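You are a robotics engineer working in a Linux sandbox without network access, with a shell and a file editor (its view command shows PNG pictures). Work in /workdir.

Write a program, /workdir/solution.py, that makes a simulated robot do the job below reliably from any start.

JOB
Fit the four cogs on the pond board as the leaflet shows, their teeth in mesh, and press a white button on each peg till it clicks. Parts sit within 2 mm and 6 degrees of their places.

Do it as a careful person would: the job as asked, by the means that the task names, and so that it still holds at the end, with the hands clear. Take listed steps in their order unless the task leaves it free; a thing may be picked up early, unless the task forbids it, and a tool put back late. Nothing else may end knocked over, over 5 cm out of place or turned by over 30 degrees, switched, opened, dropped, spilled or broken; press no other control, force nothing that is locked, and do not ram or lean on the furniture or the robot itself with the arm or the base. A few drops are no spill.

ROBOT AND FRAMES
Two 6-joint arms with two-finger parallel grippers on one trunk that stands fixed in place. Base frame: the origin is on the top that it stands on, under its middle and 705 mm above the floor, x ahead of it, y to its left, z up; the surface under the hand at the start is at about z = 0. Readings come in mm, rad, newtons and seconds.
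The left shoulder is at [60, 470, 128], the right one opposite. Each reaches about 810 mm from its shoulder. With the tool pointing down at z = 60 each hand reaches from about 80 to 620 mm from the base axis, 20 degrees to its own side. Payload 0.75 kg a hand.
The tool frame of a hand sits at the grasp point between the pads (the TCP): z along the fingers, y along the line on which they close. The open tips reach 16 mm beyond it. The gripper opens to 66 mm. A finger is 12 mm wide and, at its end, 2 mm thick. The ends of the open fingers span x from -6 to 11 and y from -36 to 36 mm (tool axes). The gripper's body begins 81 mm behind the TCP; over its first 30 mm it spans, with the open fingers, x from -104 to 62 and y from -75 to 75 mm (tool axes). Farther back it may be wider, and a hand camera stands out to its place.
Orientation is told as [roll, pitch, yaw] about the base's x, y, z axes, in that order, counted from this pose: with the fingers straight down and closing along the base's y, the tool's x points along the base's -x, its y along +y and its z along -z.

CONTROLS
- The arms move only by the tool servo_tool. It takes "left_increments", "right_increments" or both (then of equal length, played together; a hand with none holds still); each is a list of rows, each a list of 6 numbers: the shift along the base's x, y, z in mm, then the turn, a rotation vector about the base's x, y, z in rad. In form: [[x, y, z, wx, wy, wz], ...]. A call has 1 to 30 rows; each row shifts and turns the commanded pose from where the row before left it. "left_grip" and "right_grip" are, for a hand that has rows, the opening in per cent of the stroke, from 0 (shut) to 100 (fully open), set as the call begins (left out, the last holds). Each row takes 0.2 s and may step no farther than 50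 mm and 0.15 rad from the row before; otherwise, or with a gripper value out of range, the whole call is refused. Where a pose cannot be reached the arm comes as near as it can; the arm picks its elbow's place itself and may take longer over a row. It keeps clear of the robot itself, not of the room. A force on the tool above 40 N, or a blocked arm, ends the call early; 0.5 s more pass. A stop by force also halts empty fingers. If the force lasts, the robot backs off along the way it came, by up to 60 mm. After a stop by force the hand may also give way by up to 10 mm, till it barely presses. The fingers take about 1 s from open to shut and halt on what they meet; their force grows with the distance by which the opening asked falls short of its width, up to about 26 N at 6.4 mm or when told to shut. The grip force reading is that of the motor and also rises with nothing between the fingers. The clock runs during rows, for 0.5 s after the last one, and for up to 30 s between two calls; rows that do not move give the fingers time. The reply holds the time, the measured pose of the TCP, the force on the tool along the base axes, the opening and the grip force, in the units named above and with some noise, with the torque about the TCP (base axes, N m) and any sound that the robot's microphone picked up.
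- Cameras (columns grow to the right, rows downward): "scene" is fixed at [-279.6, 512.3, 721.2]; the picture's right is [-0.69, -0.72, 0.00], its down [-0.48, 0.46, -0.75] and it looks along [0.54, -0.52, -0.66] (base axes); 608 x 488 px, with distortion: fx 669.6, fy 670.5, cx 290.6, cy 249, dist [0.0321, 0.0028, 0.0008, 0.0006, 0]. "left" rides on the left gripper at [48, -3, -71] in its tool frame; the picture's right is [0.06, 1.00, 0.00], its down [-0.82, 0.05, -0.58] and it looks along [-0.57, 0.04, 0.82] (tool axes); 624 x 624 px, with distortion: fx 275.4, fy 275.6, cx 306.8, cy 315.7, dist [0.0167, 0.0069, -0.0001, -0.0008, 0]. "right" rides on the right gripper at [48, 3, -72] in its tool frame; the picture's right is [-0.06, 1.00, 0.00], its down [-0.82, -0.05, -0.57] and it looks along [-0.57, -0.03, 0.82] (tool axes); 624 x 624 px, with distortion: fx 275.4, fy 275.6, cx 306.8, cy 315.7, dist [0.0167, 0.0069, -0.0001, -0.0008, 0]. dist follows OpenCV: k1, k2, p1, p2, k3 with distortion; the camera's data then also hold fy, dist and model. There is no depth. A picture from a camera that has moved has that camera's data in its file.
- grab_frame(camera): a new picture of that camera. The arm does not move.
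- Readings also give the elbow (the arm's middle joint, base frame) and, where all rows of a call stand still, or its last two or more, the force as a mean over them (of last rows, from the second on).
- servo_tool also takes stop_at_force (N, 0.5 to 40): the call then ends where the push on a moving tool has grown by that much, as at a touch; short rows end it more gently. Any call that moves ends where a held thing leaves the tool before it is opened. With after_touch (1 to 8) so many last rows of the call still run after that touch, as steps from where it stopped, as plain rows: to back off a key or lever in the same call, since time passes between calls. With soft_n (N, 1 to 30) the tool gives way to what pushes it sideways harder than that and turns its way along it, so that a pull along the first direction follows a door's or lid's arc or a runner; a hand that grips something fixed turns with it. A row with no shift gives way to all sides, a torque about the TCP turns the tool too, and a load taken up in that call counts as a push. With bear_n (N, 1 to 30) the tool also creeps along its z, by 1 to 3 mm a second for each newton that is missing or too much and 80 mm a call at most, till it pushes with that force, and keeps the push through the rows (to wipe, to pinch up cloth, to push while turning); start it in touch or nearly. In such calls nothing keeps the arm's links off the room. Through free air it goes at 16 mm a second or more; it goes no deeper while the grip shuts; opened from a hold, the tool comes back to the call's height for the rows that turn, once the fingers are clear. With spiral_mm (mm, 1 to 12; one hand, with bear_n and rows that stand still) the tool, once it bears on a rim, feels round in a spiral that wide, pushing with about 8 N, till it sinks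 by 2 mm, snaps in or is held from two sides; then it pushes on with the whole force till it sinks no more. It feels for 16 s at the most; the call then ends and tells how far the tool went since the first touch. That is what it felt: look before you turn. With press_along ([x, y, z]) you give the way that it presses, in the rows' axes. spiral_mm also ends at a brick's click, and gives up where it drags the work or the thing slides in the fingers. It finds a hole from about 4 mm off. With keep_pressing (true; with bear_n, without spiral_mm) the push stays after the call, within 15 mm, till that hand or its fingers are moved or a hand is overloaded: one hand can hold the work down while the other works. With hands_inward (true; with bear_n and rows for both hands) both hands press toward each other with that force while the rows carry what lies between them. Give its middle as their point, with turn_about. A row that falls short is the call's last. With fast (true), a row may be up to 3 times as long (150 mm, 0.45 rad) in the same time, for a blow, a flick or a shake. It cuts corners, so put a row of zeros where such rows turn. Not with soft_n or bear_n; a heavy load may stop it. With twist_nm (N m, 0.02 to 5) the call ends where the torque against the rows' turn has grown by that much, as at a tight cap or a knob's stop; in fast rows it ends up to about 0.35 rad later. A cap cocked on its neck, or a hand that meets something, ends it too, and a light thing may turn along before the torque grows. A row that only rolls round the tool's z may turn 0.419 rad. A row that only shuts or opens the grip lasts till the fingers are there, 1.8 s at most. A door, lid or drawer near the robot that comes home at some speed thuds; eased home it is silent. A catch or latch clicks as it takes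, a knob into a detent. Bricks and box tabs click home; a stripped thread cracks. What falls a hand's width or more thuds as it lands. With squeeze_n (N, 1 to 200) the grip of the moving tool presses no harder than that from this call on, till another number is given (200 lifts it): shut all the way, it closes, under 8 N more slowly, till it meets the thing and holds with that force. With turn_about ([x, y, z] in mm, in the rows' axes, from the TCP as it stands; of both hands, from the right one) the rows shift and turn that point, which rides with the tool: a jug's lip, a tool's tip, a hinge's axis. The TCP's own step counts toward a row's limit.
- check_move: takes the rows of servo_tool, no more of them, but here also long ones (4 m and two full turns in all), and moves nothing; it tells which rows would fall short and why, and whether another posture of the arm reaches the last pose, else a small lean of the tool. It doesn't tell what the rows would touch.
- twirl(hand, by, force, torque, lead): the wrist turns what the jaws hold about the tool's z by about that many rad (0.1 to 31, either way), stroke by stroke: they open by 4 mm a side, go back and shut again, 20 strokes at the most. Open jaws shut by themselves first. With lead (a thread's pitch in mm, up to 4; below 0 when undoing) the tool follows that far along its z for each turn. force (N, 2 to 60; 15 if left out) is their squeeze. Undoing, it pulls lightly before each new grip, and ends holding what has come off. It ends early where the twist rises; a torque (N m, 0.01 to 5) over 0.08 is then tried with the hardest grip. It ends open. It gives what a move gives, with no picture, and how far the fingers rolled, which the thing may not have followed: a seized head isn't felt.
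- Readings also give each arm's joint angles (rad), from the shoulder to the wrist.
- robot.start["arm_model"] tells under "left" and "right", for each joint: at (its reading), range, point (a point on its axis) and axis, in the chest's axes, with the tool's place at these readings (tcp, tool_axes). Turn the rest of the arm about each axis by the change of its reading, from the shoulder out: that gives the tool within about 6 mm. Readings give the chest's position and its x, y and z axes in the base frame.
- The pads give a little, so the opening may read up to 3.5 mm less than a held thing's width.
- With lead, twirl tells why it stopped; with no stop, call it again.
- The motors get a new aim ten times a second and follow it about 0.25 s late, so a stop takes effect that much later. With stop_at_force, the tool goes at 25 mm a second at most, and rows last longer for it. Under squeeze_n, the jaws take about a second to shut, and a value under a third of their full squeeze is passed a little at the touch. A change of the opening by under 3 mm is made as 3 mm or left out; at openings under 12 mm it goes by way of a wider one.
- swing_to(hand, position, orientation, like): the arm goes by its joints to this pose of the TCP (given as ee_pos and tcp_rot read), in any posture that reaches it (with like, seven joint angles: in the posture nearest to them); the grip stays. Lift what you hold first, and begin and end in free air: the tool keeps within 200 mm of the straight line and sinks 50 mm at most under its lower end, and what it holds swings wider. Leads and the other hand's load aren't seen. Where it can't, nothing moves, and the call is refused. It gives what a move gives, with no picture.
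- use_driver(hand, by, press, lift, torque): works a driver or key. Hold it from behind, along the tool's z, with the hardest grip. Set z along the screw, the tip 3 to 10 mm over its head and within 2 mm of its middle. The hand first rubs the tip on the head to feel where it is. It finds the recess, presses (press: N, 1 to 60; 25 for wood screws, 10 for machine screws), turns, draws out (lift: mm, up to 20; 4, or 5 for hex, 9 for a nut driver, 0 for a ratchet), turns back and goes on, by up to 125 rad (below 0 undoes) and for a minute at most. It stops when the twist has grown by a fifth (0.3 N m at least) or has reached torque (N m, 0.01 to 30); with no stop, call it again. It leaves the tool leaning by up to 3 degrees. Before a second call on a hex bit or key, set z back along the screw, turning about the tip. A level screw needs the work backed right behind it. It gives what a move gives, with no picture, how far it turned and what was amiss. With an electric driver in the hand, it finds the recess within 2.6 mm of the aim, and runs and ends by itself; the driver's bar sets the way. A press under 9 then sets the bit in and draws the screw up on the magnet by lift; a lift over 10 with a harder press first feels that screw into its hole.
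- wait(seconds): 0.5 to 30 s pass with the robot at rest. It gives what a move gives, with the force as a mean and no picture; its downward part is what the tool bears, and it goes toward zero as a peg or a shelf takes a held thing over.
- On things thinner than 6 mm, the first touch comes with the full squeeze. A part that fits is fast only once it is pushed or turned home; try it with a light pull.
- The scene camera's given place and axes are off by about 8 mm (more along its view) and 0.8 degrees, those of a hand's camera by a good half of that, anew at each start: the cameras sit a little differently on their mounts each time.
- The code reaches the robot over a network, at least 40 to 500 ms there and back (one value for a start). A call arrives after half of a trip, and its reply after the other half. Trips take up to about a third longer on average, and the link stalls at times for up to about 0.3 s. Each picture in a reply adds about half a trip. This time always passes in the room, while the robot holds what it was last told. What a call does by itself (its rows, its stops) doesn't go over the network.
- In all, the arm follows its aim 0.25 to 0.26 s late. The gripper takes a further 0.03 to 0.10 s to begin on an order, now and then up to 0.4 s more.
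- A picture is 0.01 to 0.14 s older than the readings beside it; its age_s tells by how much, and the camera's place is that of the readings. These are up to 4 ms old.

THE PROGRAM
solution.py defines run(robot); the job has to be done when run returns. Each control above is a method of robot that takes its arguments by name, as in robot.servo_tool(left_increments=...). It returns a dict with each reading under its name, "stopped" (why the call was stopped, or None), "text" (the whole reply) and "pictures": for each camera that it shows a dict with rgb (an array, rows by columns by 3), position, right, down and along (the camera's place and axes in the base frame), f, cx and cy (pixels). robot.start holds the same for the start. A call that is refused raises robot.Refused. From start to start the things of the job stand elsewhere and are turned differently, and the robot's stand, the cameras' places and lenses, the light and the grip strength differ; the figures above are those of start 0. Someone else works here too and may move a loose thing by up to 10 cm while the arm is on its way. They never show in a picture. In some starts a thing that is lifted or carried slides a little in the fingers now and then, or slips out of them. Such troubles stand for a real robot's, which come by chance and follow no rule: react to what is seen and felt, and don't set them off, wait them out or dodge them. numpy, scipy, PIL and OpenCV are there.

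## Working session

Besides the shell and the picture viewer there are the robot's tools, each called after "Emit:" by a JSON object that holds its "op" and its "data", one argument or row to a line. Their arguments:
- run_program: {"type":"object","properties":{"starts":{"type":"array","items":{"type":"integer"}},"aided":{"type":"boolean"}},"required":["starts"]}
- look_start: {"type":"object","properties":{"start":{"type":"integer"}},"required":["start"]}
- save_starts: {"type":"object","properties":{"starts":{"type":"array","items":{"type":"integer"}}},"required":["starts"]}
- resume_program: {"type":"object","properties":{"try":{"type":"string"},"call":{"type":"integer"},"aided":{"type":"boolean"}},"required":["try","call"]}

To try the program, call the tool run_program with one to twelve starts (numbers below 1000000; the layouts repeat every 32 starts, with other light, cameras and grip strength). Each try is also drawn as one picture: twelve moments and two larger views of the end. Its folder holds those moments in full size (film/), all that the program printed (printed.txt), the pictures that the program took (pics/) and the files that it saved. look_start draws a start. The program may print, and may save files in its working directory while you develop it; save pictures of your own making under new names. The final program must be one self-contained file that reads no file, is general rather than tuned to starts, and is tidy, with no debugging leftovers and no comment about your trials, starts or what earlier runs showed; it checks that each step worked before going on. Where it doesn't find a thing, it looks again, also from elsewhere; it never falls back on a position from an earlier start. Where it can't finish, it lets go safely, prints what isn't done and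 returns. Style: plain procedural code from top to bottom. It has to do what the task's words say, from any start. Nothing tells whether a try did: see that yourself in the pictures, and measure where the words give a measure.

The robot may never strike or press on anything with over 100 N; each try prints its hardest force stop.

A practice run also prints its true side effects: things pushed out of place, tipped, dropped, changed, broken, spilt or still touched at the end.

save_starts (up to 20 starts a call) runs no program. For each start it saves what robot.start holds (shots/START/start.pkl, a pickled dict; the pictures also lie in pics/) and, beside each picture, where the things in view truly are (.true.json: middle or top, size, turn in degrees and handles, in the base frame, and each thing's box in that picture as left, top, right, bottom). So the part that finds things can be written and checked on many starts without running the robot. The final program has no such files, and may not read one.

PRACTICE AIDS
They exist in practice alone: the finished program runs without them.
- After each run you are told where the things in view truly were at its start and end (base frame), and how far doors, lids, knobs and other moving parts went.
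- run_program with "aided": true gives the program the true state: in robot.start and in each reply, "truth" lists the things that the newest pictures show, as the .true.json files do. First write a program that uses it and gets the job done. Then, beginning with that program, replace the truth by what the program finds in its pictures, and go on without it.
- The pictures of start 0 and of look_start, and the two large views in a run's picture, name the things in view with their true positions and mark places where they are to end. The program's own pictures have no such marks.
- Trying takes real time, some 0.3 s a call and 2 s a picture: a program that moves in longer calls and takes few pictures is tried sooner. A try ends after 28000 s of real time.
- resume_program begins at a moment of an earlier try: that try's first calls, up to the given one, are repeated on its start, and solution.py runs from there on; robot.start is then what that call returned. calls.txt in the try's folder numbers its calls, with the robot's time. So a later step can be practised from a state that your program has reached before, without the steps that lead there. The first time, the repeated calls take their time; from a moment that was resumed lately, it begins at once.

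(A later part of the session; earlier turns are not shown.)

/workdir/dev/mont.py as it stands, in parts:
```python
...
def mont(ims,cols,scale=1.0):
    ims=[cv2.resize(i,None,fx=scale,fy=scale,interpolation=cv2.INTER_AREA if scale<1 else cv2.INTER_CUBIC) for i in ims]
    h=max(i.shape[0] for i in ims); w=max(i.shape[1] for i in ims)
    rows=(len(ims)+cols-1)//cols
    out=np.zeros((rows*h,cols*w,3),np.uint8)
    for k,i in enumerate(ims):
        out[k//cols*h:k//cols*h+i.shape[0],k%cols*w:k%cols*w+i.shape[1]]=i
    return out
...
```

```bash
cd /workdir && cat src/b_board.py
```

```text
# ---------------------------------------------------------------- pictures

def make_view(picture, camera):
    return SimpleNamespace(picture=picture, rgb=picture["rgb"].astype(np.float32), camera=camera,
                           size=np.array(picture["rgb"].shape[1::-1]))


def hand_view(arm, picture):
    q = joints_for(arm, camera_pose(picture) @ inverse(arm.mount_told), arm.q)
    view = make_view(picture, tool_at(arm, q + arm.offsets) @ arm.mount)
    view.q, view.tool = q, tool_at(arm, q + arm.offsets)
    return view


def look(arm):
    return hand_view(arm, arm.robot.grab_frame(camera=arm.name)["pictures"][arm.name])


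def project(view, m, points):
    """The pixels of points given in the frame m. What lies far outside the view lands off the picture."""
    p, picture = apply(inverse(view.camera) @ m, points), view.picture
    depth = np.maximum(p[..., 2], 1.0)
    x, y = np.clip(p[..., 0] / depth, -2, 2), np.clip(p[..., 1] / depth, -2, 2)
    k1, k2, p1, p2, k3 = picture.get("dist", np.zeros(5))
    r = x * x + y * y
    gain = 1 + r * (k1 + r * (k2 + r * k3))
    return np.stack([picture["cx"] + picture["f"] * (x * gain + 2 * p1 * x * y + p2 * (r + 2 * x * x)),
                     picture["cy"] + picture.get("fy", picture["f"])
                     * (y * gain + 2 * p2 * x * y + p1 * (r + 2 * y * y))], -1)


def sample(image, pixels):
    pixels = pixels.astype(np.float32)
    return cv2.remap(image, pixels[..., 0], pixels[..., 1], cv2.INTER_LINEAR)


def in_picture(view, pixels, margin=5):
    return ((pixels > margin) & (pixels < view.size - 1 - margin)).all(-1)


def normals(view, m, points, tangents):
    """Pixels and normals of an edge. The normals point to the left of the tangents, as the picture is seen."""
    pixels = project(view, m, points)
    along = project(view, m, points + 0.1 * tangents) - pixels
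    return pixels, np.c_[along[:, 1], -along[:, 0]] / (np.linalg.norm(along, axis=1)[:, None] + 1e-12)


def scan(view, pixels, across, reach):
    """The colours along each normal, at steps of half a pixel."""
    steps = np.arange(-reach - 5, reach + 5.1, 0.5)
    line = pixels[:, None] + steps[:, None] * across[:, None]
    side = 0.7 * across[:, None, ::-1] * [1, -1]
    return (sample(view.rgb, line - side) + sample(view.rgb, line + side)) / 2


def strongest(response, colours, reach):
    """The offset and height of each scan's peak, and the colours just before and after it."""
    rows, middle = np.arange(len(response)), response.shape[1] // 2
    k = 10 + response[:, 10:-10].argmax(1)
    a, b, c = response[rows, k - 1], response[rows, k], response[rows, k + 1]
    offset = (k - middle + np.clip(0.5 * (a - c) / np.minimum(a - 2 * b + c, -1e-9), -1, 1)) / 2
    return offset, np.where((b >= a) & (b >= c), b, 0), colours[rows, k - 6], colours[rows, k + 6]


def rise(signal):
    return gaussian_filter1d(signal, 2, axis=1, order=1)


def fit(view, m, edges, reaches, prior=None, spread=(50, 50, 50, 0.5, 0.5, 0.5), least=15):
    """Fits a pose to the edges that edges(view, m, reach) finds. Gives it, and how many edge points agree."""
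    prior, weight, agreeing = m if prior is None else prior, 0.5 / np.array(spread), 0
    for reach in reaches:
        points, found, across = edges(view, m, reach)
        if len(points) < least:
            return m, 0
        for _ in range(2):
            def misses(six):
                return ((project(view, m @ twist(six), points) - found) * across).sum(1)
            miss = misses(np.zeros(6))
            slope = np.stack([(misses(1e-4 * e) - miss) / 1e-4 for e in np.eye(6)], 1)
            trust = 1 / (1 + (miss / (reach / 4)) ** 2)
            drift = between(np.eye(4), inverse(prior) @ m)
            m = m @ twist(-np.linalg.solve(slope.T @ (slope * trust[:, None]) + np.diag(weight ** 2),
                                           slope.T @ (trust * miss) + weight ** 2 * drift))
        agreeing = int((np.abs(miss) < 0.7).sum())
    return m, agreeing


# ---------------------------------------------------------------- the board

def board_print():
    """Points and tangents of the pond's rim (kind 0), its waves (1) and its fish (2 orange, 3 pink)."""
    lines = []
    for corner, way in (((1, -1), (0, 1)), ((1, 1), (-1, 0)), ((-1, 1), (0, -1)), ((-1, -1), (1, 0))):
        share = np.linspace(0.03, 1.97, 70)[:, None]
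        lines.append((POND * (corner + share * way), np.tile(way, (70, 1)), 0))
    x = np.linspace(-97, 97, 130)
    for k in range(5):
        angle = 0.1884 * x + 0.986 - 1.005 * k
        lines.append((np.c_[x, 25.843 * k - 51.873 + 2.417 * np.sin(angle)],
                      np.c_[np.ones(130), 0.455 * np.cos(angle)], 1))
    angle = np.radians(np.linspace(35, 325, 24))
    for fish, kind in zip(FISH, (2, 2, 3)):
        lines.append((fish + np.c_[7.93 * np.cos(angle), 4.78 * np.sin(angle)],
                      np.c_[-7.93 * np.sin(angle), 4.78 * np.cos(angle)], kind))
    points, tangents = (np.pad(np.vstack([line[k] for line in lines]), ((0, 0), (0, 1))) for k in (0, 1))
    return points, -tangents, np.concatenate([[kind] * len(p) for p, _, kind in lines])


BOARD_PRINT = board_print()


def is_pond(colour):
    r, g, b = np.moveaxis(colour + 1, -1, 0)
    return (b > 1.03 * r) & (g > 1.05 * r) & (b < 1.3 * g) & (b > 0.8 * g) & (g > 35) & (g < 1.7 * r)


def board_edges(view, m, reach):
    points, tangents, kind = BOARD_PRINT
    pixels, across = normals(view, m, points, tangents)
    colours = scan(view, pixels, across, reach)
    step = rise(colours)
    line = 20 * gaussian_filter1d(colours[..., 0], 3, axis=1, order=2)
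    response = np.choose(kind[:, None], [-step[..., 2], line, step[..., 2], step[..., 1]])
    response /= gaussian_filter1d(colours[..., 1], 4, axis=1) + 5
    offset, height, inner, outer = strongest(response, colours, reach)
    good = np.choose(kind, [is_pond(inner) & (outer[:, 0] > 1.05 * outer[:, 2]), is_pond(inner) & is_pond(outer),
                            is_pond(outer) & (inner[:, 0] > 1.5 * inner[:, 2]),
                            is_pond(outer) & (inner[:, 0] > 1.15 * inner[:, 1])])
    good &= (height > 0.02) & in_picture(view, pixels, reach + 4)
    return points[good], (pixels + offset[:, None] * across)[good], across[good]


def plan_view(view, height, cell):
    """The picture laid onto a level plane: its colours, and the x and y of each cell."""
    x, y = np.meshgrid(np.arange(20, 560, cell), np.arange(-420, 640, cell))
    pixels = project(view, np.eye(4), np.stack([x, y, np.full(x.shape, height)], -1))
    return sample(cv2.GaussianBlur(view.rgb, (0, 0), 1), pixels), x, y


def find_board(view):
    """Searches the whole picture for the board. Gives its pose and how many edge points agree."""
    colours, x, y = plan_view(view, BOARD_TOP, 4.0)
    votes = np.where(is_pond(colours), 1, np.where(colours.max(-1) > 45, -1, 0)).astype(np.float32)
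    u, v = np.meshgrid(np.arange(-144, 145, 4.0), np.arange(-144, 145, 4.0))
    tries = []
    for yaw in np.radians(np.arange(0, 180, 4)):
        outside = (np.abs(np.stack([u, v], -1) @ spin(yaw)[:2, :2]) - POND).max(-1)
        stencil = np.where(outside < 0, 1, np.where(outside < 20, -1, 0)).astype(np.float32)
        score = cv2.filter2D(votes, -1, stencil, borderType=cv2.BORDER_CONSTANT)
        tries.append((score.max(), yaw, x.flat[score.argmax()], y.flat[score.argmax()]))
    _, yaw, *place = max(tries)
    fits = [fit(view, pose(spin(yaw + flip), [*place, BOARD_TOP]), board_edges, (14, 10, 7, 5, 3, 2, 2))
            for flip in (0, np.pi)]
    return max(fits, key=lambda result: result[1])


def track_board(view, board):
    """The board's pose in this view, or None."""
    m, agreeing = fit(view, board, board_edges, (10, 6, 4, 2, 2))
    if agreeing < 120 or m[2, 2] < 0.99:
        m, agreeing = find_board(view)
    return m if agreeing >= 120 and m[2, 2] > 0.99 else None


# ---------------------------------------------------------------- the fingers and the calibration

def finger_edges(view, m, reach):
    """The outline of the open fingers' ends. With a long reach, each finger is sought as a whole."""
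    corners = np.array([[13.77, 10.35, -5], [10.1, 0, 15.55], [-0.4, 0, 15.58], [-6.35, 1.56, -2]])
    share = np.linspace(0.15, 0.85, 12)[:, None]
    results = []
    for side in (-1, 1):
        ends = (corners + [0, STROKE / 2, 0]) * [1, side, 1]
        points = np.vstack([a + share * (b - a) for a, b in zip(ends, ends[1:])])
        pixels, across = normals(view, m, points, -side * np.repeat(np.diff(ends, axis=0), 12, 0))
        if reach > 5:
            shifts = np.mgrid[-35:36, -35:36].reshape(2, -1).T[:, None]
            light = cv2.GaussianBlur(np.log(view.rgb.mean(2) + 15), (0, 0), 1.2)
            contrast = sample(light, pixels + shifts + 2.5 * across) - sample(light, pixels + shifts - 2.5 * across)
            pixels = pixels + shifts[np.clip(contrast, -0.3, 0.3).sum(1).argmax()]
        colours = scan(view, pixels, across, min(reach, 3))
        offset, height, _, _ = strongest(rise(colours.mean(2)), colours, reach)
        results.append([part[height > 1.5] for part in (points, pixels + offset[:, None] * across, across)])
    return [np.vstack(parts) for parts in zip(*results)]


def calibrate(arm, views, boards):
    """Finds the camera's mount from the fingers, and the joints' offsets from several views of the board."""
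    blend = make_view(views[0].picture, arm.mount_told)
    blend.rgb = np.mean([view.rgb for view in views], 0)
    fingers, agreeing = fit(blend, np.eye(4), finger_edges, (30, 30, 3, 2, 2), spread=(8, 8, 8, 0.01, 0.01, 0.01))
    points, found, across = finger_edges(blend, fingers, 2)
    keep = np.abs(((project(blend, fingers, points) - found) * across).sum(1)) < 0.7
    seen = [inverse(view.camera) @ board for view, board in zip(views, boards)]

    def unpack(x):
        return x[:6], arm.mount_told @ twist(x[6:12]), pose(spin(x[14]), [x[12], x[13], BOARD_TOP])

    def residuals(x):
        offsets, blend.camera, board = unpack(x)
        gaps = [between(board, tool_at(arm, view.q + offsets) @ blend.camera @ m) for view, m in zip(views, seen)]
        tips = ((project(blend, np.eye(4), points) - found) * across).sum(1)[keep]
        return np.r_[(np.array(gaps) / [0.5, 0.5, 0.5, 0.002, 0.002, 0.002]).ravel(), tips / 4,
                     offsets / 0.03, x[6:9] / 5, x[9:12] / 0.008]

    x = least_squares(residuals, np.r_[np.zeros(12), boards[0][:2, 3], heading(boards[0])])
    worst = np.abs(residuals(x)[:6 * len(views)]).max()
    note('calib', arm.name, 'fingers', agreeing, 'worst', worst, 'offs', np.degrees(x[:6]), 'dX', x[6:9], np.degrees(x[9:12]), 'board', x[12:14], np.degrees(x[14]), 'fing', between(np.eye(4), inverse(arm.mount_told) @ inverse(fingers) @ arm.mount_told)[:3])  #DEV
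    if agreeing < 35 or worst > 5:
        return False
    arm.offsets, arm.mount, arm.board = unpack(x)
    return True
```

```bash
cd /workdir && cat src/x_exp1.py src/z_dev.py && cat dev/c1.py dev/v3.py dev/t1.py dev/mont.py
```

```text
def truth(reply,name):
    return [t for t in reply['truth'] if t['name']==name]
def rd(arm):
    r=arm.reply; h=arm.name
    return f"F={r[h+'_ft_force']} w={r[h+'_gripper_width']} g={r[h+'_grasp_force']} t={r['t']}"
def survey(arm,board):
    views,boards=[],[]
    for dx,dy,z,yaw,pitch in((-10,0,150,0,0),(-10,-30,130,-0.7,0.1),(-20,30,130,0.7,-0.1),(-30,0,110,0,0.2)):
        p=board[:3,3]*[1,1,0]+[dx,dy,z]
        v=p[:2]-arm.points[0][:2]; p[:2]=arm.points[0][:2]+v*min(1,530/length(v))
        move(arm,hand_pose(p,yaw,pitch),grip=66)
        view=look(arm); m=track_board(view,board)
        if m is not None: board=m; views.append(view); boards.append(m)
    return calibrate(arm,views,boards)
def run(robot):
    L,R=make_arm(robot,'left'),make_arm(robot,'right')
    pic=robot.start['pictures']['scene']
    board,n=find_board(make_view(pic,camera_pose(pic))); note('scene board',n,board[:3,3],np.degrees(heading(board)))
    move(R,hand_pose([260,-260,200]))
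    survey(L,board); arm=L
    st=robot.start
    for name,peg in(('red cog','red'),('green cog','green'),('peg button','green')):
        t=max(truth(st,name),key=lambda t:t['centre'][1]); c=np.array(t['centre'])
        yaw=-0.9 if peg=='red' else 0
        move(arm,hand_pose([c[0],c[1],110],yaw),grip=40)
        r=robot.grab_frame(camera='left'); t=min(truth(r,name),key=lambda t:length(np.array(t['centre'])-c)); c=np.array(t['centre'])
        tip=6+(12.5 if 'cog' in name else 5)
        g=hand_pose([c[0],c[1],tip+FINGER_END],yaw)@pose(place=[-3,0,0])
        for dz in(30,0):
            n0=len(robot.log); settle(arm,raised(g,dz)); note(name,'settle',len(robot.log)-n0,between(tool(arm),raised(g,dz))[:3],rd(arm)); keep('pre',name,look(arm))
        set_grip(arm,0,5); note('grip',rd(arm)); v=look(arm); keep('grip',name,v)
        held=inverse(v.tool)@pose(spin(yaw),[c[0],c[1],6])
        move(arm,raised(g,65),pace=15); note('lift',rd(arm)); keep('lift',name,look(arm))
        for dz in(25,8,3):
            goal=arm.board@pose(place=[*PEGS[peg],PEG_TOP+dz])@pose(spin(-heading(arm.board)))@inverse(held)
            n0=len(robot.log); settle(arm,goal); note('hover',len(robot.log)-n0,between(tool(arm),goal)[:3],rd(arm))
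            v=look(arm); m=track_board(v,arm.board); note('board',None if m is None else between(arm.board,m)*[1,1,1,57,57,57]); keep('hover',name,v,m)
            if m is not None: arm.board=m
        for dz in((-3,-8,-14,-22,-30,-33) if 'cog' in name else (0,-2,-4,-7,-10,-14,-18,-24)):
            goal=arm.board@pose(place=[*PEGS[peg],PEG_TOP+dz])@pose(spin(-heading(arm.board)))@inverse(held)
            move(arm,goal,pace=4); v=look(arm); m=track_board(v,arm.board)
            note('down',dz,between(goal,tool(arm))[:3],rd(arm),'board',None if m is None else between(arm.board,m)*[1,1,1,57,57,57]); keep('down',name,v,m)
        set_grip(arm,36); keep('open',name,look(arm),None)
        move(arm,raised(tool(arm),45)); v=look(arm); keep('after',name,v,track_board(v,arm.board))
        move(arm,raised(tool(arm),30))


import pickle as _pk
_REC=[None]
np.set_printoptions(linewidth=220,suppress=True,precision=2)
def note(*a):
    r=_REC[0]
    print(f"[{len(r.log)-1 if r else ''}]",*[round(float(x),2) if isinstance(x,(float,np.floating)) else x for x in a])
class _Rec:
    def __init__(s,robot):
        s._r=robot; s.start=robot.start; s.Refused=robot.Refused; s.log=[('start',{},robot.start)]; s.keep=[]
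    def __getattr__(s,name):
        f=getattr(s._r,name)
        def g(**kw):
            r=f(**kw); s.log.append((name,kw,r))
            if r.get('stopped'): note('STOPPED',r['stopped'])
            for l in r['text'].split('\n'):
                if not l.startswith(('t:','left','right','chest','taken')): note('TEXT',l)
            return r
        return g
def keep(*a):
    if _REC[0]: _REC[0].keep.append((len(_REC[0].log)-1,)+a)
_run=run
def run(robot):
    _REC[0]=r=_Rec(robot)
    try: _run(r)
    finally: _pk.dump((r.log,r.keep),open('log.pkl','wb'))
import sys; sys.path.insert(0,'dev')
from v3 import *
from mont import mont
from scipy.optimize import least_squares
NT={'red':18,'yellow':10,'blue':14,'green':12}
def cog_bodies(N,x):
    root,t,hub,w0,w1,w2,rm,ch,cw,hc,bore=x; rp=2*N; rt=rp+3.5
    out=[np.vstack([ring(rp-root,0,72),ring(rp-root,t,72)]),np.vstack([ring(hub,t-1),ring(hub,24-hc),ring(hub-hc,24)])]
    prof=np.array([[rp-root-1,w0],[rp+rm,w1],[rt,w2]])
    V=np.array([[r,sg*w*k,z] for r,w in prof for sg in(-1,1) for z,k in((0,cw),(ch,1),(t-ch,1),(t,cw))])
    return out+[V@Rz(2*np.pi*k/N).T for k in range(N)]
def cogmask(c,name):
    c=c.astype(np.float32)+2; r,g,b=c[...,0],c[...,1],c[...,2]
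    return {'red':(r>1.9*g)&(r>1.9*b),'yellow':(b<.33*r)&(g>.6*r)&(g<1.05*r),'blue':(b>1.9*r)&(b>1.15*g),'green':(g>1.6*r)&(g>1.35*b)}[name]
WV={'red':[-.25,.7,.3],'yellow':[-.12,0,1],'blue':[1,0,-.2],'green':[.7,-.3,.3]}
def meas_cog(pic,M,name,x,reach):
    o=outline_idx(pic,M,cog_bodies(NT[name],x)); s=np.arange(-reach-5,reach+5.1,.5); img=pic['rgb'].astype(np.float32)
    pr=profiles(img,o[:,5:7],o[:,3:5],s,(-.5,.5))
    d,st,i=peak(gaussian_filter1d(pr@WV[name],2,axis=1,order=1),s,reach); k=np.arange(len(d))
    ok=(st>1.5)&cogmask(pr[k,np.clip(i-5,0,None)],name)&~cogmask(pr[k,np.clip(i+5,0,len(s)-1)],name)
    o,q=o[ok],(o[:,5:7]+d[:,None]*o[:,3:5])[ok]
    P=ring(x[10],24); uv,n=img_normals(pic,M,P,ring(1,0)); pr=profiles(img,uv,n,s,(-.5,.5)).sum(2)
    d,st,i=peak(gaussian_filter1d(pr,2,axis=1,order=1),s,reach); ok=st>3
    return o,q,np.flatnonzero(ok),(uv+d[:,None]*n)[ok],n[ok]
def allpts(name,x,m): return np.vstack([pts(m[0],np.vstack(cog_bodies(NT[name],x))),ring(x[10],24)[m[2]]]),np.vstack([m[1],m[3]]),np.vstack([m[0][:,3:5],m[4]])
if __name__=='__main__':
    L=pickle.load(open('runs/004_start2/log.pkl','rb')); x=np.array([5,10,12,2.2,2.4,.8,-.5,2,.4,1,4.8])
    V=[]
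    for k,name,c in[(14,'red',(281,121)),(15,'red',None),(16,'red',(280,265)),(19,'red',(299,399)),(24,'yellow',None),(25,'yellow',None),(26,'yellow',(311,283)),(32,'yellow',(506,228)),(27,'blue',None),(28,'blue',None),(29,'blue',None),(32,'blue',None),(16,'green',(36,199)),(11,'green',None),(12,'green',None),(3,'green',None)]:
        pic=L[k][2]['pictures'][L[k][1]]; C=campose(pic)
        tr=[t for t in L[k][2]['truth'] if t['name']==name+' cog'][0]
        m=cogmask(pic['rgb'],name); best=(-1,)
        for dz in(6,12,18):
          M=inv(C)@T(Rz(np.radians(tr['yaw'])),[*tr['centre'][:2],dz])
          for it in range(4):
            mk=np.zeros(m.shape,np.uint8)
            for b in cog_bodies(NT[name],x): cv2.fillConvexPoly(mk,cv2.convexHull(proj(pic,app(M,b)).astype(np.int32)),1)
            mm=m&(cv2.dilate(mk,np.ones((81,81)) if it<2 else np.ones((21,21)))>0); sh=np.argwhere(mm).mean(0)-np.argwhere(mk).mean(0); M[:2,3]+=sh[::-1]*M[2,3]/275
          for a in np.arange(6)*2*np.pi/NT[name]/6:
            M1=M@T(Rz(a))
            for reach in(6,4,3,2):
                P,q,n=allpts(name,x,meas_cog(pic,M1,name,x,reach)); M1,r=solve(pic,M1,P,q,n,reach/3,2)
            if (abs(r)<.7).sum()>best[0]: best=((abs(r)<.7).sum(),M1,len(r))
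        W=C@best[1]; print(k,name,best[0],best[2],W[:3,3].round(1),np.degrees(W[:2,2]).round(1)); V.append([pic,name,best[1]])
    for rnd in range(3):
        O=[meas_cog(p,M,nm,x,2.5) for p,nm,M in V]; xi=x.copy()
        def res(z):
            out=[(z[:11]-xi)*2]
            for k,((p,nm,M),m) in enumerate(zip(V,O)):
                P,q,n=allpts(nm,z[:11],m); out.append(((proj(p,app(M@se3(z[11+6*k:17+6*k]),P))-q)*n).sum(1))
            return np.concatenate(out)
        s=least_squares(res,np.r_[x,np.zeros(6*len(V))],loss='cauchy',f_scale=.5,x_scale='jac',max_nfev=8); x=s.x[:11]
        for k,v in enumerate(V): v[2]=v[2]@se3(s.x[11+6*k:17+6*k])
        print(np.median(abs(s.fun)).round(3),x.round(2).tolist())
    for p,nm,M in V: W=campose(p)@M; print(nm,W[:3,3].round(1),np.degrees(W[:2,2]).round(1))
    ims=[]
    for k in(2,6,7,10,12,0):
        p,nm,M=V[k]; P,q,n=allpts(nm,x,meas_cog(p,M,nm,x,2.5)); ims.append(cv2.resize(show(p,proj(p,app(M,P)),4,8),(620,620)))
    cv2.imwrite('view/a.png',mont(ims,3))
from v2 import *
def ring(r,z,n=40,at=(0,0)):
    a=np.arange(n)*2*np.pi/n
    return np.c_[at[0]+r*np.cos(a),at[1]+r*np.sin(a),np.full(n,z)]
def outline_idx(pic,M,bodies,gap=2.5):
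    """returns index pairs and weights into the stacked vertices, normals"""
    mask=np.zeros(pic['rgb'].shape[:2],np.uint8); out=[]; base=0
    for V in bodies:
        uv=proj(pic,app(M,V)); h=cv2.convexHull(uv.astype(np.float32),returnPoints=False).ravel()
        cv2.fillConvexPoly(mask,np.round(uv[h]*16).astype(np.int32),1,shift=4)
        h2=np.roll(h,-1); e=uv[h2]-uv[h]; ln=np.linalg.norm(e,axis=1)+1e-9; cum=np.r_[0,np.cumsum(ln)]
        s=np.arange(0,cum[-1],gap); k=np.searchsorted(cum,s,side='right')-1; lam=(s-cum[k])/ln[k]
        n=np.c_[e[k,1],-e[k,0]]/ln[k,None]
        out.append(np.c_[h[k]+base,h2[k]+base,lam,n,uv[h[k]]+lam[:,None]*e[k]]); base+=len(V)
    o=np.vstack(out); ok=np.ones(len(o),bool)
    for d in(1.6,4):
        q=np.round(o[:,5:7]+d*o[:,3:5]).astype(int); ins=(q>=4).all(1)&(q<np.array(mask.shape[::-1])-4).all(1)
        ok&=ins; ok[ins]&=mask[q[ins,1],q[ins,0]]==0
    return o[ok]
def pts(o,V): return V[o[:,0].astype(int)]*(1-o[:,2:3])+V[o[:,1].astype(int)]*o[:,2:3]
def show(pic,uv,z=4,pad=15,q=None):
    lo=np.maximum(uv.min(0)-pad,0).astype(int); hi=(uv.max(0)+pad).astype(int)
    im=(255*(pic['rgb'][lo[1]:hi[1],lo[0]:hi[0],::-1]/255.)**.6).astype(np.uint8); im=cv2.resize(im,None,fx=z,fy=z,interpolation=cv2.INTER_CUBIC)
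    for pp,c in((q,(0,255,255)),(uv,(255,0,255))):
        if pp is not None:
            for p in (pp-lo+.5)*z-.5: cv2.circle(im,(int(round(p[0])),int(round(p[1]))),1,c,-1)
    return im
import sys,pickle,json,time; sys.path.insert(0,'.')
from solution import *
for s in range(32):
    st=pickle.load(open(f'shots/{s}/start.pkl','rb')); out=[]
    tb=[t for t in json.load(open(f'shots/{s}/pics/000_scene.true.json'))['things'] if t['name']=='cog board'][0]
    for c in('scene','left','right'):
        pic=st['pictures'][c]; t0=time.time(); m,n=find_board(make_view(pic,camera_pose(pic)))
        out.append(f"{c} {n} {length(m[:2,3]-tb['centre'][:2]):.0f}mm {np.degrees(wrap(heading(m)-np.radians(tb['yaw']))):.0f}deg z{m[2,3]:.0f} {m[2,2]:.3f}")
    print(s,' | '.join(out))
print(time.time()-t0)
import sys,cv2,numpy as np
def mont(ims,cols,scale=1.0):
    ims=[cv2.resize(i,None,fx=scale,fy=scale,interpolation=cv2.INTER_AREA if scale<1 else cv2.INTER_CUBIC) for i in ims]
    h=max(i.shape[0] for i in ims); w=max(i.shape[1] for i in ims)
    rows=(len(ims)+cols-1)//cols
    out=np.zeros((rows*h,cols*w,3),np.uint8)
    for k,i in enumerate(ims):
        out[k//cols*h:k//cols*h+i.shape[0],k%cols*w:k%cols*w+i.shape[1]]=i
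    return out
if __name__=='__main__':
    o,cols,scale=sys.argv[1],int(sys.argv[2]),float(sys.argv[3])
    ims=[]
    for f in sys.argv[4:]:
        i=cv2.imread(f); cv2.putText(i,f[-30:],(3,14),0,0.5,(0,255,255),1); ims.append(i)
    cv2.imwrite(o,mont(ims,cols,scale))
```

Emit:
{"op": "run_program", "data": {
  "starts": [1],
  "aided": true
}}

```text
start 1: the program ran to its end; ended at 178 s after 163 calls; force stops 2, the hardest at 43 N; side effects: none; picture: runs/006_start1/film.png
truly, at the start (base frame, mm): cog board middle [290.0, 42.0, 26.0], turned -91.0 degrees; red cog middle [317.0, 355.0, 20.0], turned 73.0 degrees; yellow cog middle [252.0, -139.0, 18.0], turned 19.0 degrees; blue cog middle [339.0, -184.0, 18.0], turned 63.0 degrees; green cog middle [312.0, 240.0, 18.0], turned 35.0 degrees; peg button middle [230.0, 355.0, 15.0], turned -97.0 degrees; peg button middle [227.0, 295.0, 15.0], turned -97.0 degrees; peg button middle [226.0, 235.0, 15.0], turned -97.0 degrees; peg button middle [257.0, -213.0, 15.0], turned -91.0 degrees; wooden play tray middle [294.0, -172.0, 7.0], turned -91.0 degrees; leaflet middle [568.0, -9.0, 133.0], turned -98.0 degrees; wooden play tray middle [277.0, 319.0, 7.0], turned -97.0 degrees; teal fish ball middle [478.0, 384.0, 52.0], turned -90.0 degrees; green stacking ring middle [365.0, -315.0, 9.0], turned -90.0 degrees; green and orange spiky ball middle [579.0, 369.0, 59.0], turned 11.0 degrees; orange stacking ring middle [500.0, -325.0, 43.0], turned -90.0 degrees
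truly, at the end (base frame, mm): cog board middle [289.0, 43.0, 26.0], turned -92.0 degrees; red cog middle [283.0, 98.0, 33.0], turned 126.0 degrees; yellow cog middle [252.0, -139.0, 18.0], turned 19.0 degrees; blue cog middle [339.0, -184.0, 18.0], turned 63.0 degrees; green cog middle [320.0, -55.0, 30.0], turned 30.0 degrees; peg button middle [404.0, -86.0, 9.0], turned 81.0 degrees; peg button middle [227.0, 295.0, 15.0], turned -97.0 degrees; peg button middle [226.0, 235.0, 15.0], turned -97.0 degrees; peg button middle [257.0, -213.0, 15.0], turned -91.0 degrees; wooden play tray middle [294.0, -172.0, 7.0], turned -91.0 degrees; blue stacking ring middle [285.0, -370.0, 9.0], turned -90.0 degrees; green stacking ring middle [365.0, -315.0, 9.0], turned -90.0 degrees; leaflet middle [568.0, -9.0, 133.0], turned -98.0 degrees; red cube block middle [330.0, -440.0, 16.0], turned -90.0 degrees; yellow stacking ring middle [500.0, -325.0, 61.0], turned -90.0 degrees; orange stacking ring middle [500.0, -325.0, 43.0], turned -90.0 degrees
truly, parts that move: top grey drawer slides from 0 (shut) to 296 (open) mm: 0 at the start, 0 to 0 on the way, 0 at the end
r: 2, the hardest at 43 N
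[127] TEXT stops so far: 2, the hardest at 43 N
[128] TEXT stops so far: 2, the hardest at 43 N
[129] TEXT stops so far: 2, the hardest at 43 N
[129] hover 5 [-2.25  3.16 -6.13] F=[-10.8, 17.9, -4.3] w=17.0 g=30.3 t=148.8
[130] board [ 0.3   0.01 -0.14  0.02 -0.01  0.01]
[131] TEXT stops so far: 2, the hardest at 43 N
[132] TEXT stops so far: 2, the hardest at 43 N
[133] TEXT stops so far: 2, the hardest at 43 N
[134] TEXT stops so far: 2, the hardest at 43 N
[135] TEXT stops so far: 2, the hardest at 43 N
[135] hover 5 [-1.61  0.21 -1.5 ] F=[10.7, -17.6, 1.3] w=17.0 g=29.8 t=154.4
[136] board [-0.12 -0.14  0.02  0.2   0.47  0.02]
[137] TEXT stops so far: 2, the hardest at 43 N
[138] TEXT stops so far: 2, the hardest at 43 N
[139] TEXT stops so far: 2, the hardest at 43 N
[140] TEXT stops so far: 2, the hardest at 43 N
[141] TEXT stops so far: 2, the hardest at 43 N
[141] hover 5 [-0.18  1.5   0.08] F=[9.3, -15.4, 1.7] w=17.0 g=30.0 t=160.1
[142] board [ 0.01  0.05  0.2  -0.1  -0.22 -0.01]
[143] TEXT stops so far: 2, the hardest at 43 N
[144] down 0 [-0.38  0.94 -0.84] F=[1.3, -2.3, -3.7] w=17.0 g=29.9 t=161.6 board [ 0.1  -0.02 -0.08 -0.02 -0.2   0.01]
[145] TEXT stops so far: 2, the hardest at 43 N
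[146] down -2 [-0.28  1.24  1.53] F=[-7.6, 15.4, -1.5] w=17.0 g=30.1 t=163.0 board [ 0.28  0.02  0.2  -0.07 -0.23 -0.01]
[147] TEXT stops so far: 2, the hardest at 43 N
[148] down -4 [0.76 0.34 2.5 ] F=[3.4, -5.4, 11.8] w=17.0 g=30.6 t=164.3 board [-0.05  0.36  0.42 -0.03  0.01 -0.01]
[149] TEXT stops so far: 2, the hardest at 43 N
[150] down -7 [0.96 0.23 5.2 ] F=[-2.2, 6.8, 10.6] w=17.0 g=30.2 t=165.9 board [0.1  0.42 0.24 0.08 0.27 0.  ]
[151] TEXT stops so far: 2, the hardest at 43 N
[152] down -10 [3.41 0.21 2.34] F=[5.4, -3.8, 11.7] w=17.0 g=30.1 t=167.9 board [0.18 0.42 0.44 0.01 0.11 0.02]
[153] TEXT stops so far: 2, the hardest at 43 N
[154] down -14 [ 1.96  0.96 -4.65] F=[6.5, -4.4, 6.2] w=16.8 g=30.3 t=169.5 board [-0.3   0.51  0.64 -0.04  0.18 -0.29]
[155] TEXT stops so far: 2, the hardest at 43 N
[156] down -18 [ 0.69  1.05 -2.07] F=[7.5, -4.9, -0.6] w=16.8 g=29.9 t=170.8 board [-1.22  0.34  0.46 -0.05 -0.05 -0.61]
[157] TEXT stops so far: 2, the hardest at 43 N
[158] down -24 [ 0.44  1.43 -1.05] F=[8.7, -6.9, 9.8] w=16.8 g=30.1 t=172.4 board [-1.51  0.32  0.21 -0.15 -0.5  -0.81]
[159] TEXT stops so far: 2, the hardest at 43 N
[161] TEXT stops so far: 2, the hardest at 43 N
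[163] TEXT stops so far: 2, the hardest at 43 N
```

```bash
cd /workdir && sed -i "s/('t:','left','right','chest','taken')/('t:','left','right','chest','taken','stops so far')/" src/z_dev.py && grep -v "stops so far" runs/006_start1/printed.txt
```

```text
[0] scene board 722 [296.93  57.03   7.96] -90.34
[9] calib left fingers 72 worst 0.87 offs [-0.   -0.39  0.17  0.37 -1.96 -1.43] dX [ 2.33 -0.71 -3.14] [ 0.06  0.01 -0.42] board [295.39  41.67] -90.65 fing [ 1.62 -0.99 -3.35]
[16] red cog settle 5 [-1.09  1.2   2.52] F=[-7.1, 1.9, 0.5] w=40.0 g=0.1 t=26.9
[22] red cog settle 5 [-3.31  1.08 -2.  ] F=[-1.2, 0.7, -5.0] w=40.0 g=0.0 t=32.7
[24] grip F=[2.1, -1.1, -0.7] w=20.8 g=30.1 t=35.1
[26] lift F=[0.1, -0.3, -7.1] w=20.8 g=29.8 t=37.4
[30] hover 3 [ 0.16 -0.14  0.26] F=[-6.2, 8.8, -2.4] w=20.8 g=30.2 t=43.1
[31] board [ 0.25 -0.45  0.14 -0.07  0.07  0.08]
[32] hover 1 [ 0.45  0.43 -0.04] F=[0.8, -2.2, 3.1] w=20.8 g=30.0 t=44.5
[33] board [ 0.16  0.31  0.32  0.01 -0.03  0.02]
[38] hover 5 [-0.35 -0.95 -0.12] F=[7.2, -11.5, -0.5] w=20.8 g=30.2 t=50.2
[39] board [-0.11 -0.26 -0.42 -0.03 -0.01 -0.01]
[41] down -3 [-1.13  0.06  0.01] F=[-1.1, 0.0, 5.0] w=20.8 g=30.4 t=51.8 board [ 0.34  0.35  0.47  0.   -0.    0.04]
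[43] down -8 [-0.2  -0.75 -0.99] F=[-1.3, -0.5, 4.9] w=20.8 g=30.2 t=53.4 board [0.61 0.21 0.48 0.01 0.02 0.04]
[45] down -14 [-1.16 -1.35 -0.2 ] F=[0.2, -5.7, 4.5] w=20.8 g=30.1 t=54.9 board [0.25 0.28 0.4  0.02 0.   0.03]
[47] down -22 [-0.85 -1.16  2.73] F=[-0.2, -6.9, 6.3] w=20.8 g=30.2 t=56.5 board [ 0.6   0.79  0.51  0.02 -0.09 -0.09]
[49] down -30 [-0.24  0.31 -0.24] F=[-0.7, -5.4, 6.2] w=20.8 g=29.5 t=58.5 board [ 1.43  2.12  0.71 -0.   -0.09 -0.41]
[51] down -33 [0.   0.32 0.45] F=[-0.9, -4.8, 5.2] w=20.8 g=29.5 t=59.9 board [ 1.18  2.44  0.8  -0.02 -0.05 -0.44]
[63] green cog settle 5 [-0.13 -1.21  1.93] F=[-7.0, 6.3, -0.8] w=39.8 g=0.0 t=73.3
[69] green cog settle 5 [0.54 0.04 0.57] F=[-7.9, 7.3, 4.4] w=39.5 g=0.1 t=79.1
[71] grip F=[-3.8, 4.2, 4.5] w=20.5 g=30.1 t=81.4
[73] lift F=[0.0, -0.4, -5.7] w=20.5 g=30.0 t=83.8
[79] hover 5 [-2.08 -0.   -2.36] F=[6.9, -13.5, 2.7] w=20.5 g=30.3 t=91.6
[80] board [ 0.4   2.65  0.39  0.05  0.13 -0.68]
[85] hover 5 [ 0.41 -1.18  1.69] F=[10.0, -19.6, 1.4] w=20.5 g=30.5 t=97.3
[86] board [ 0.16  0.08  0.33 -0.01 -0.02  0.05]
[91] hover 5 [-0.55 -0.77 -1.16] F=[5.4, -9.8, -2.5] w=20.5 g=29.8 t=103.0
[92] board [-0.12 -0.11 -0.09  0.   -0.01  0.02]
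[94] down -3 [1.87 1.56 1.58] F=[3.0, -3.3, 9.8] w=20.5 g=29.6 t=104.5 board [ 0.45  0.31  0.06  0.04 -0.04  0.04]
[96] down -8 [1.88 1.56 6.59] F=[6.4, -6.7, 19.1] w=20.8 g=30.2 t=106.1 board [ 0.47  0.45  0.    0.07 -0.03  0.05]
[98] down -14 [ 2.09  0.77 12.84] F=[5.7, -2.6, 25.9] w=20.8 g=30.7 t=108.3 board [0.44 0.55 0.45 0.23 0.45 0.07]
[99] STOPPED stopped in row 7 (left hand): the force on the tool passed its limit at 43 N (the readings are from after the stop); the commanded pose is now the measured one
[99] TEXT stopped in row 7 (left hand): the force on the tool passed its limit at 43 N (the readings are from after the stop); the commanded pose is now the measured one
[100] down -22 [ 2.01 -1.22 20.65] F=[-3.3, 5.2, -1.8] w=20.5 g=30.1 t=110.6 board [0.2  0.08 0.07 0.08 0.01 0.03]
[102] down -30 [ 2.12 -1.   28.86] F=[3.3, -6.2, 23.3] w=20.8 g=30.0 t=113.5 board [0.24 0.25 0.44 0.13 0.24 0.08]
[103] STOPPED stopped in row 10 (left hand): the force on the tool passed its limit at 40 N (the readings are from after the stop); the commanded pose is now the measured one
[103] TEXT stopped in row 10 (left hand): the force on the tool passed its limit at 40 N (the readings are from after the stop); the commanded pose is now the measured one
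[104] down -33 [ 3.04 -2.79 31.91] F=[7.9, -13.9, 6.5] w=20.5 g=29.9 t=116.3 board [ 0.4  -0.    0.12  0.05  0.12  0.02]
[116] peg button settle 5 [-0.52 -1.15  3.14] F=[1.3, -1.1, 5.0] w=39.5 g=0.1 t=132.6
[119] peg button settle 2 [-0.31  0.37 -0.04] F=[-6.7, 4.3, 0.2] w=39.5 g=0.1 t=135.2
[121] grip F=[-5.8, 2.7, 0.8] w=17.0 g=30.0 t=137.5
[123] lift F=[0.3, -1.1, -7.7] w=17.0 g=29.5 t=139.9
[129] hover 5 [-2.25  3.16 -6.13] F=[-10.8, 17.9, -4.3] w=17.0 g=30.3 t=148.8
[130] board [ 0.3   0.01 -0.14  0.02 -0.01  0.01]
[135] hover 5 [-1.61  0.21 -1.5 ] F=[10.7, -17.6, 1.3] w=17.0 g=29.8 t=154.4
[136] board [-0.12 -0.14  0.02  0.2   0.47  0.02]
[141] hover 5 [-0.18  1.5   0.08] F=[9.3, -15.4, 1.7] w=17.0 g=30.0 t=160.1
[142] board [ 0.01  0.05  0.2  -0.1  -0.22 -0.01]
[144] down 0 [-0.38  0.94 -0.84] F=[1.3, -2.3, -3.7] w=17.0 g=29.9 t=161.6 board [ 0.1  -0.02 -0.08 -0.02 -0.2   0.01]
[146] down -2 [-0.28  1.24  1.53] F=[-7.6, 15.4, -1.5] w=17.0 g=30.1 t=163.0 board [ 0.28  0.02  0.2  -0.07 -0.23 -0.01]
[148] down -4 [0.76 0.34 2.5 ] F=[3.4, -5.4, 11.8] w=17.0 g=30.6 t=164.3 board [-0.05  0.36  0.42 -0.03  0.01 -0.01]
[150] down -7 [0.96 0.23 5.2 ] F=[-2.2, 6.8, 10.6] w=17.0 g=30.2 t=165.9 board [0.1  0.42 0.24 0.08 0.27 0.  ]
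[152] down -10 [3.41 0.21 2.34] F=[5.4, -3.8, 11.7] w=17.0 g=30.1 t=167.9 board [0.18 0.42 0.44 0.01 0.11 0.02]
[154] down -14 [ 1.96  0.96 -4.65] F=[6.5, -4.4, 6.2] w=16.8 g=30.3 t=169.5 board [-0.3   0.51  0.64 -0.04  0.18 -0.29]
[156] down -18 [ 0.69  1.05 -2.07] F=[7.5, -4.9, -0.6] w=16.8 g=29.9 t=170.8 board [-1.22  0.34  0.46 -0.05 -0.05 -0.61]
[158] down -24 [ 0.44  1.43 -1.05] F=[8.7, -6.9, 9.8] w=16.8 g=30.1 t=172.4 board [-1.51  0.32  0.21 -0.15 -0.5  -0.81]
```

View /workdir/runs/006_start1/film.png

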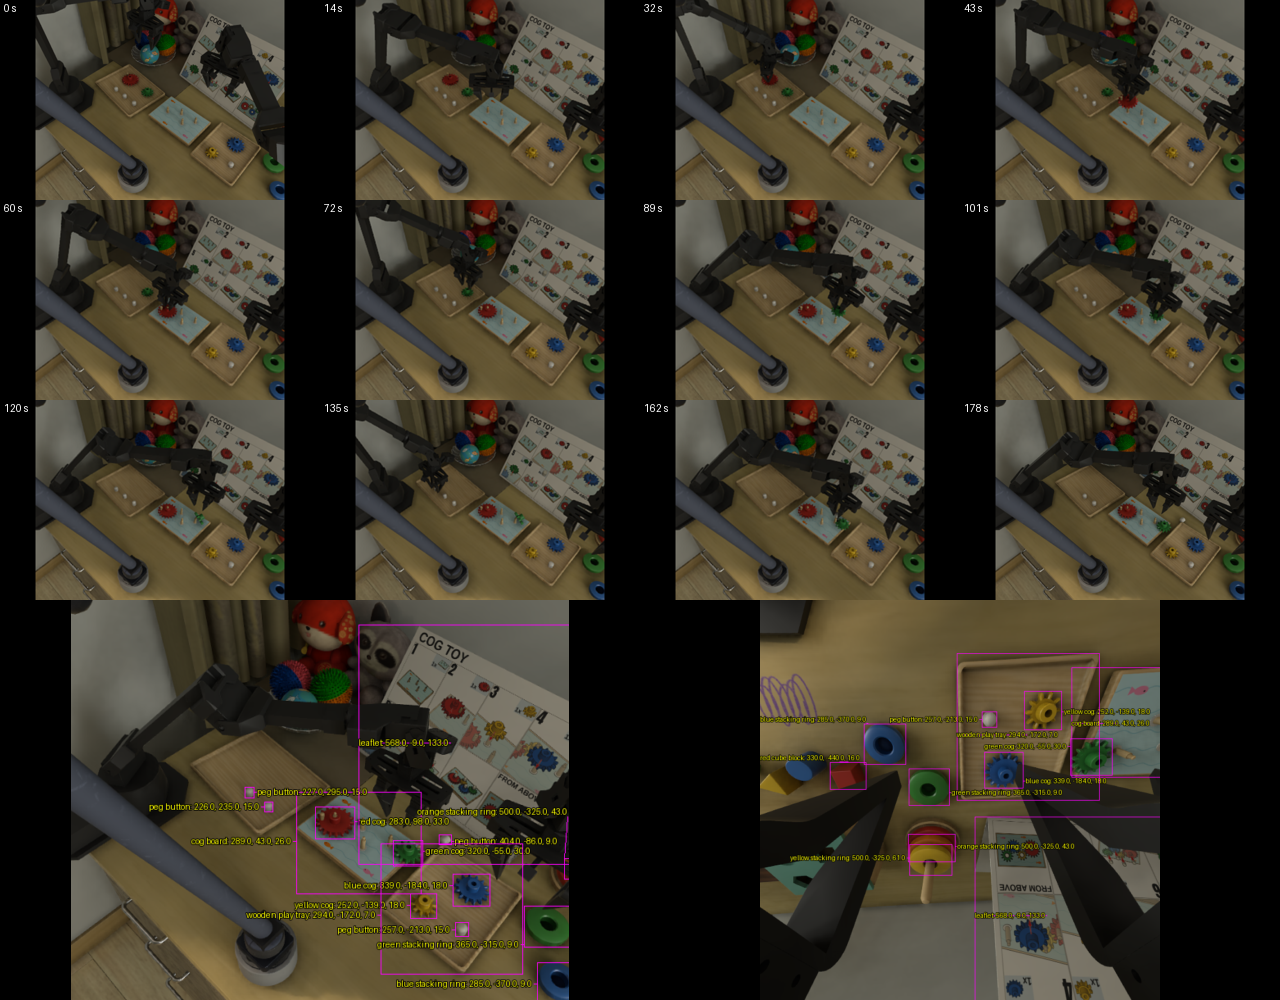

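```bash
cd /workdir && cat > dev/k1.py <<'E'
import sys,pickle; sys.path[:0]=['.','dev']
from solution import *
from mont import mont
log,kp=pickle.load(open('runs/006_start1/log.pkl','rb'))
ims=[]
for i,k in enumerate(kp):
    print(i,k[:3],end='; ')
for i in (1,2,3,6,9,13,15,16,17,20,21,28,30,31,32,35):
    k=kp[i]; im=(255*(k[3].picture['rgb'][120:500,120:500,::-1]/255.)**.6).astype(np.uint8).copy(); cv2.putText(im,f'{i} {k[:3]}',(3,14),0,.5,(0,255,255)); ims.append(im)
cv2.imwrite('view/a.png',mont(ims,4))
E
python3 dev/k1.py
```

```text
0 (17, 'pre', 'red cog'); 1 (23, 'pre', 'red cog'); 2 (25, 'grip', 'red cog'); 3 (27, 'lift', 'red cog'); 4 (31, 'hover', 'red cog'); 5 (33, 'hover', 'red cog'); 6 (39, 'hover', 'red cog'); 7 (41, 'down', 'red cog'); 8 (43, 'down', 'red cog'); 9 (45, 'down', 'red cog'); 10 (47, 'down', 'red cog'); 11 (49, 'down', 'red cog'); 12 (51, 'down', 'red cog'); 13 (53, 'open', 'red cog'); 14 (55, 'after', 'red cog'); 15 (64, 'pre', 'green cog'); 16 (70, 'pre', 'green cog'); 17 (72, 'grip', 'green cog'); 18 (74, 'lift', 'green cog'); 19 (80, 'hover', 'green cog'); 20 (86, 'hover', 'green cog'); 21 (92, 'hover', 'green cog'); 22 (94, 'down', 'green cog'); 23 (96, 'down', 'green cog'); 24 (98, 'down', 'green cog'); 25 (100, 'down', 'green cog'); 26 (102, 'down', 'green cog'); 27 (104, 'down', 'green cog'); 28 (106, 'open', 'green cog'); 29 (108, 'after', 'green cog'); 30 (117, 'pre', 'peg button'); 31 (120, 'pre', 'peg button'); 32 (122, 'grip', 'peg button'); 33 (124, 'lift', 'peg button'); 34 (130, 'hover', 'peg button'); 35 (136, 'hover', 'peg button'); 36 (142, 'hover', 'peg button'); 37 (144, 'down', 'peg button'); 38 (146, 'down', 'peg button'); 39 (148, 'down', 'peg button'); 40 (150, 'down', 'peg button'); 41 (152, 'down', 'peg button');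 42 (154, 'down', 'peg button'); 43 (156, 'down', 'peg button'); 44 (158, 'down', 'peg button'); 45 (160, 'open', 'peg button'); 46 (162, 'after', 'peg button'); 
```

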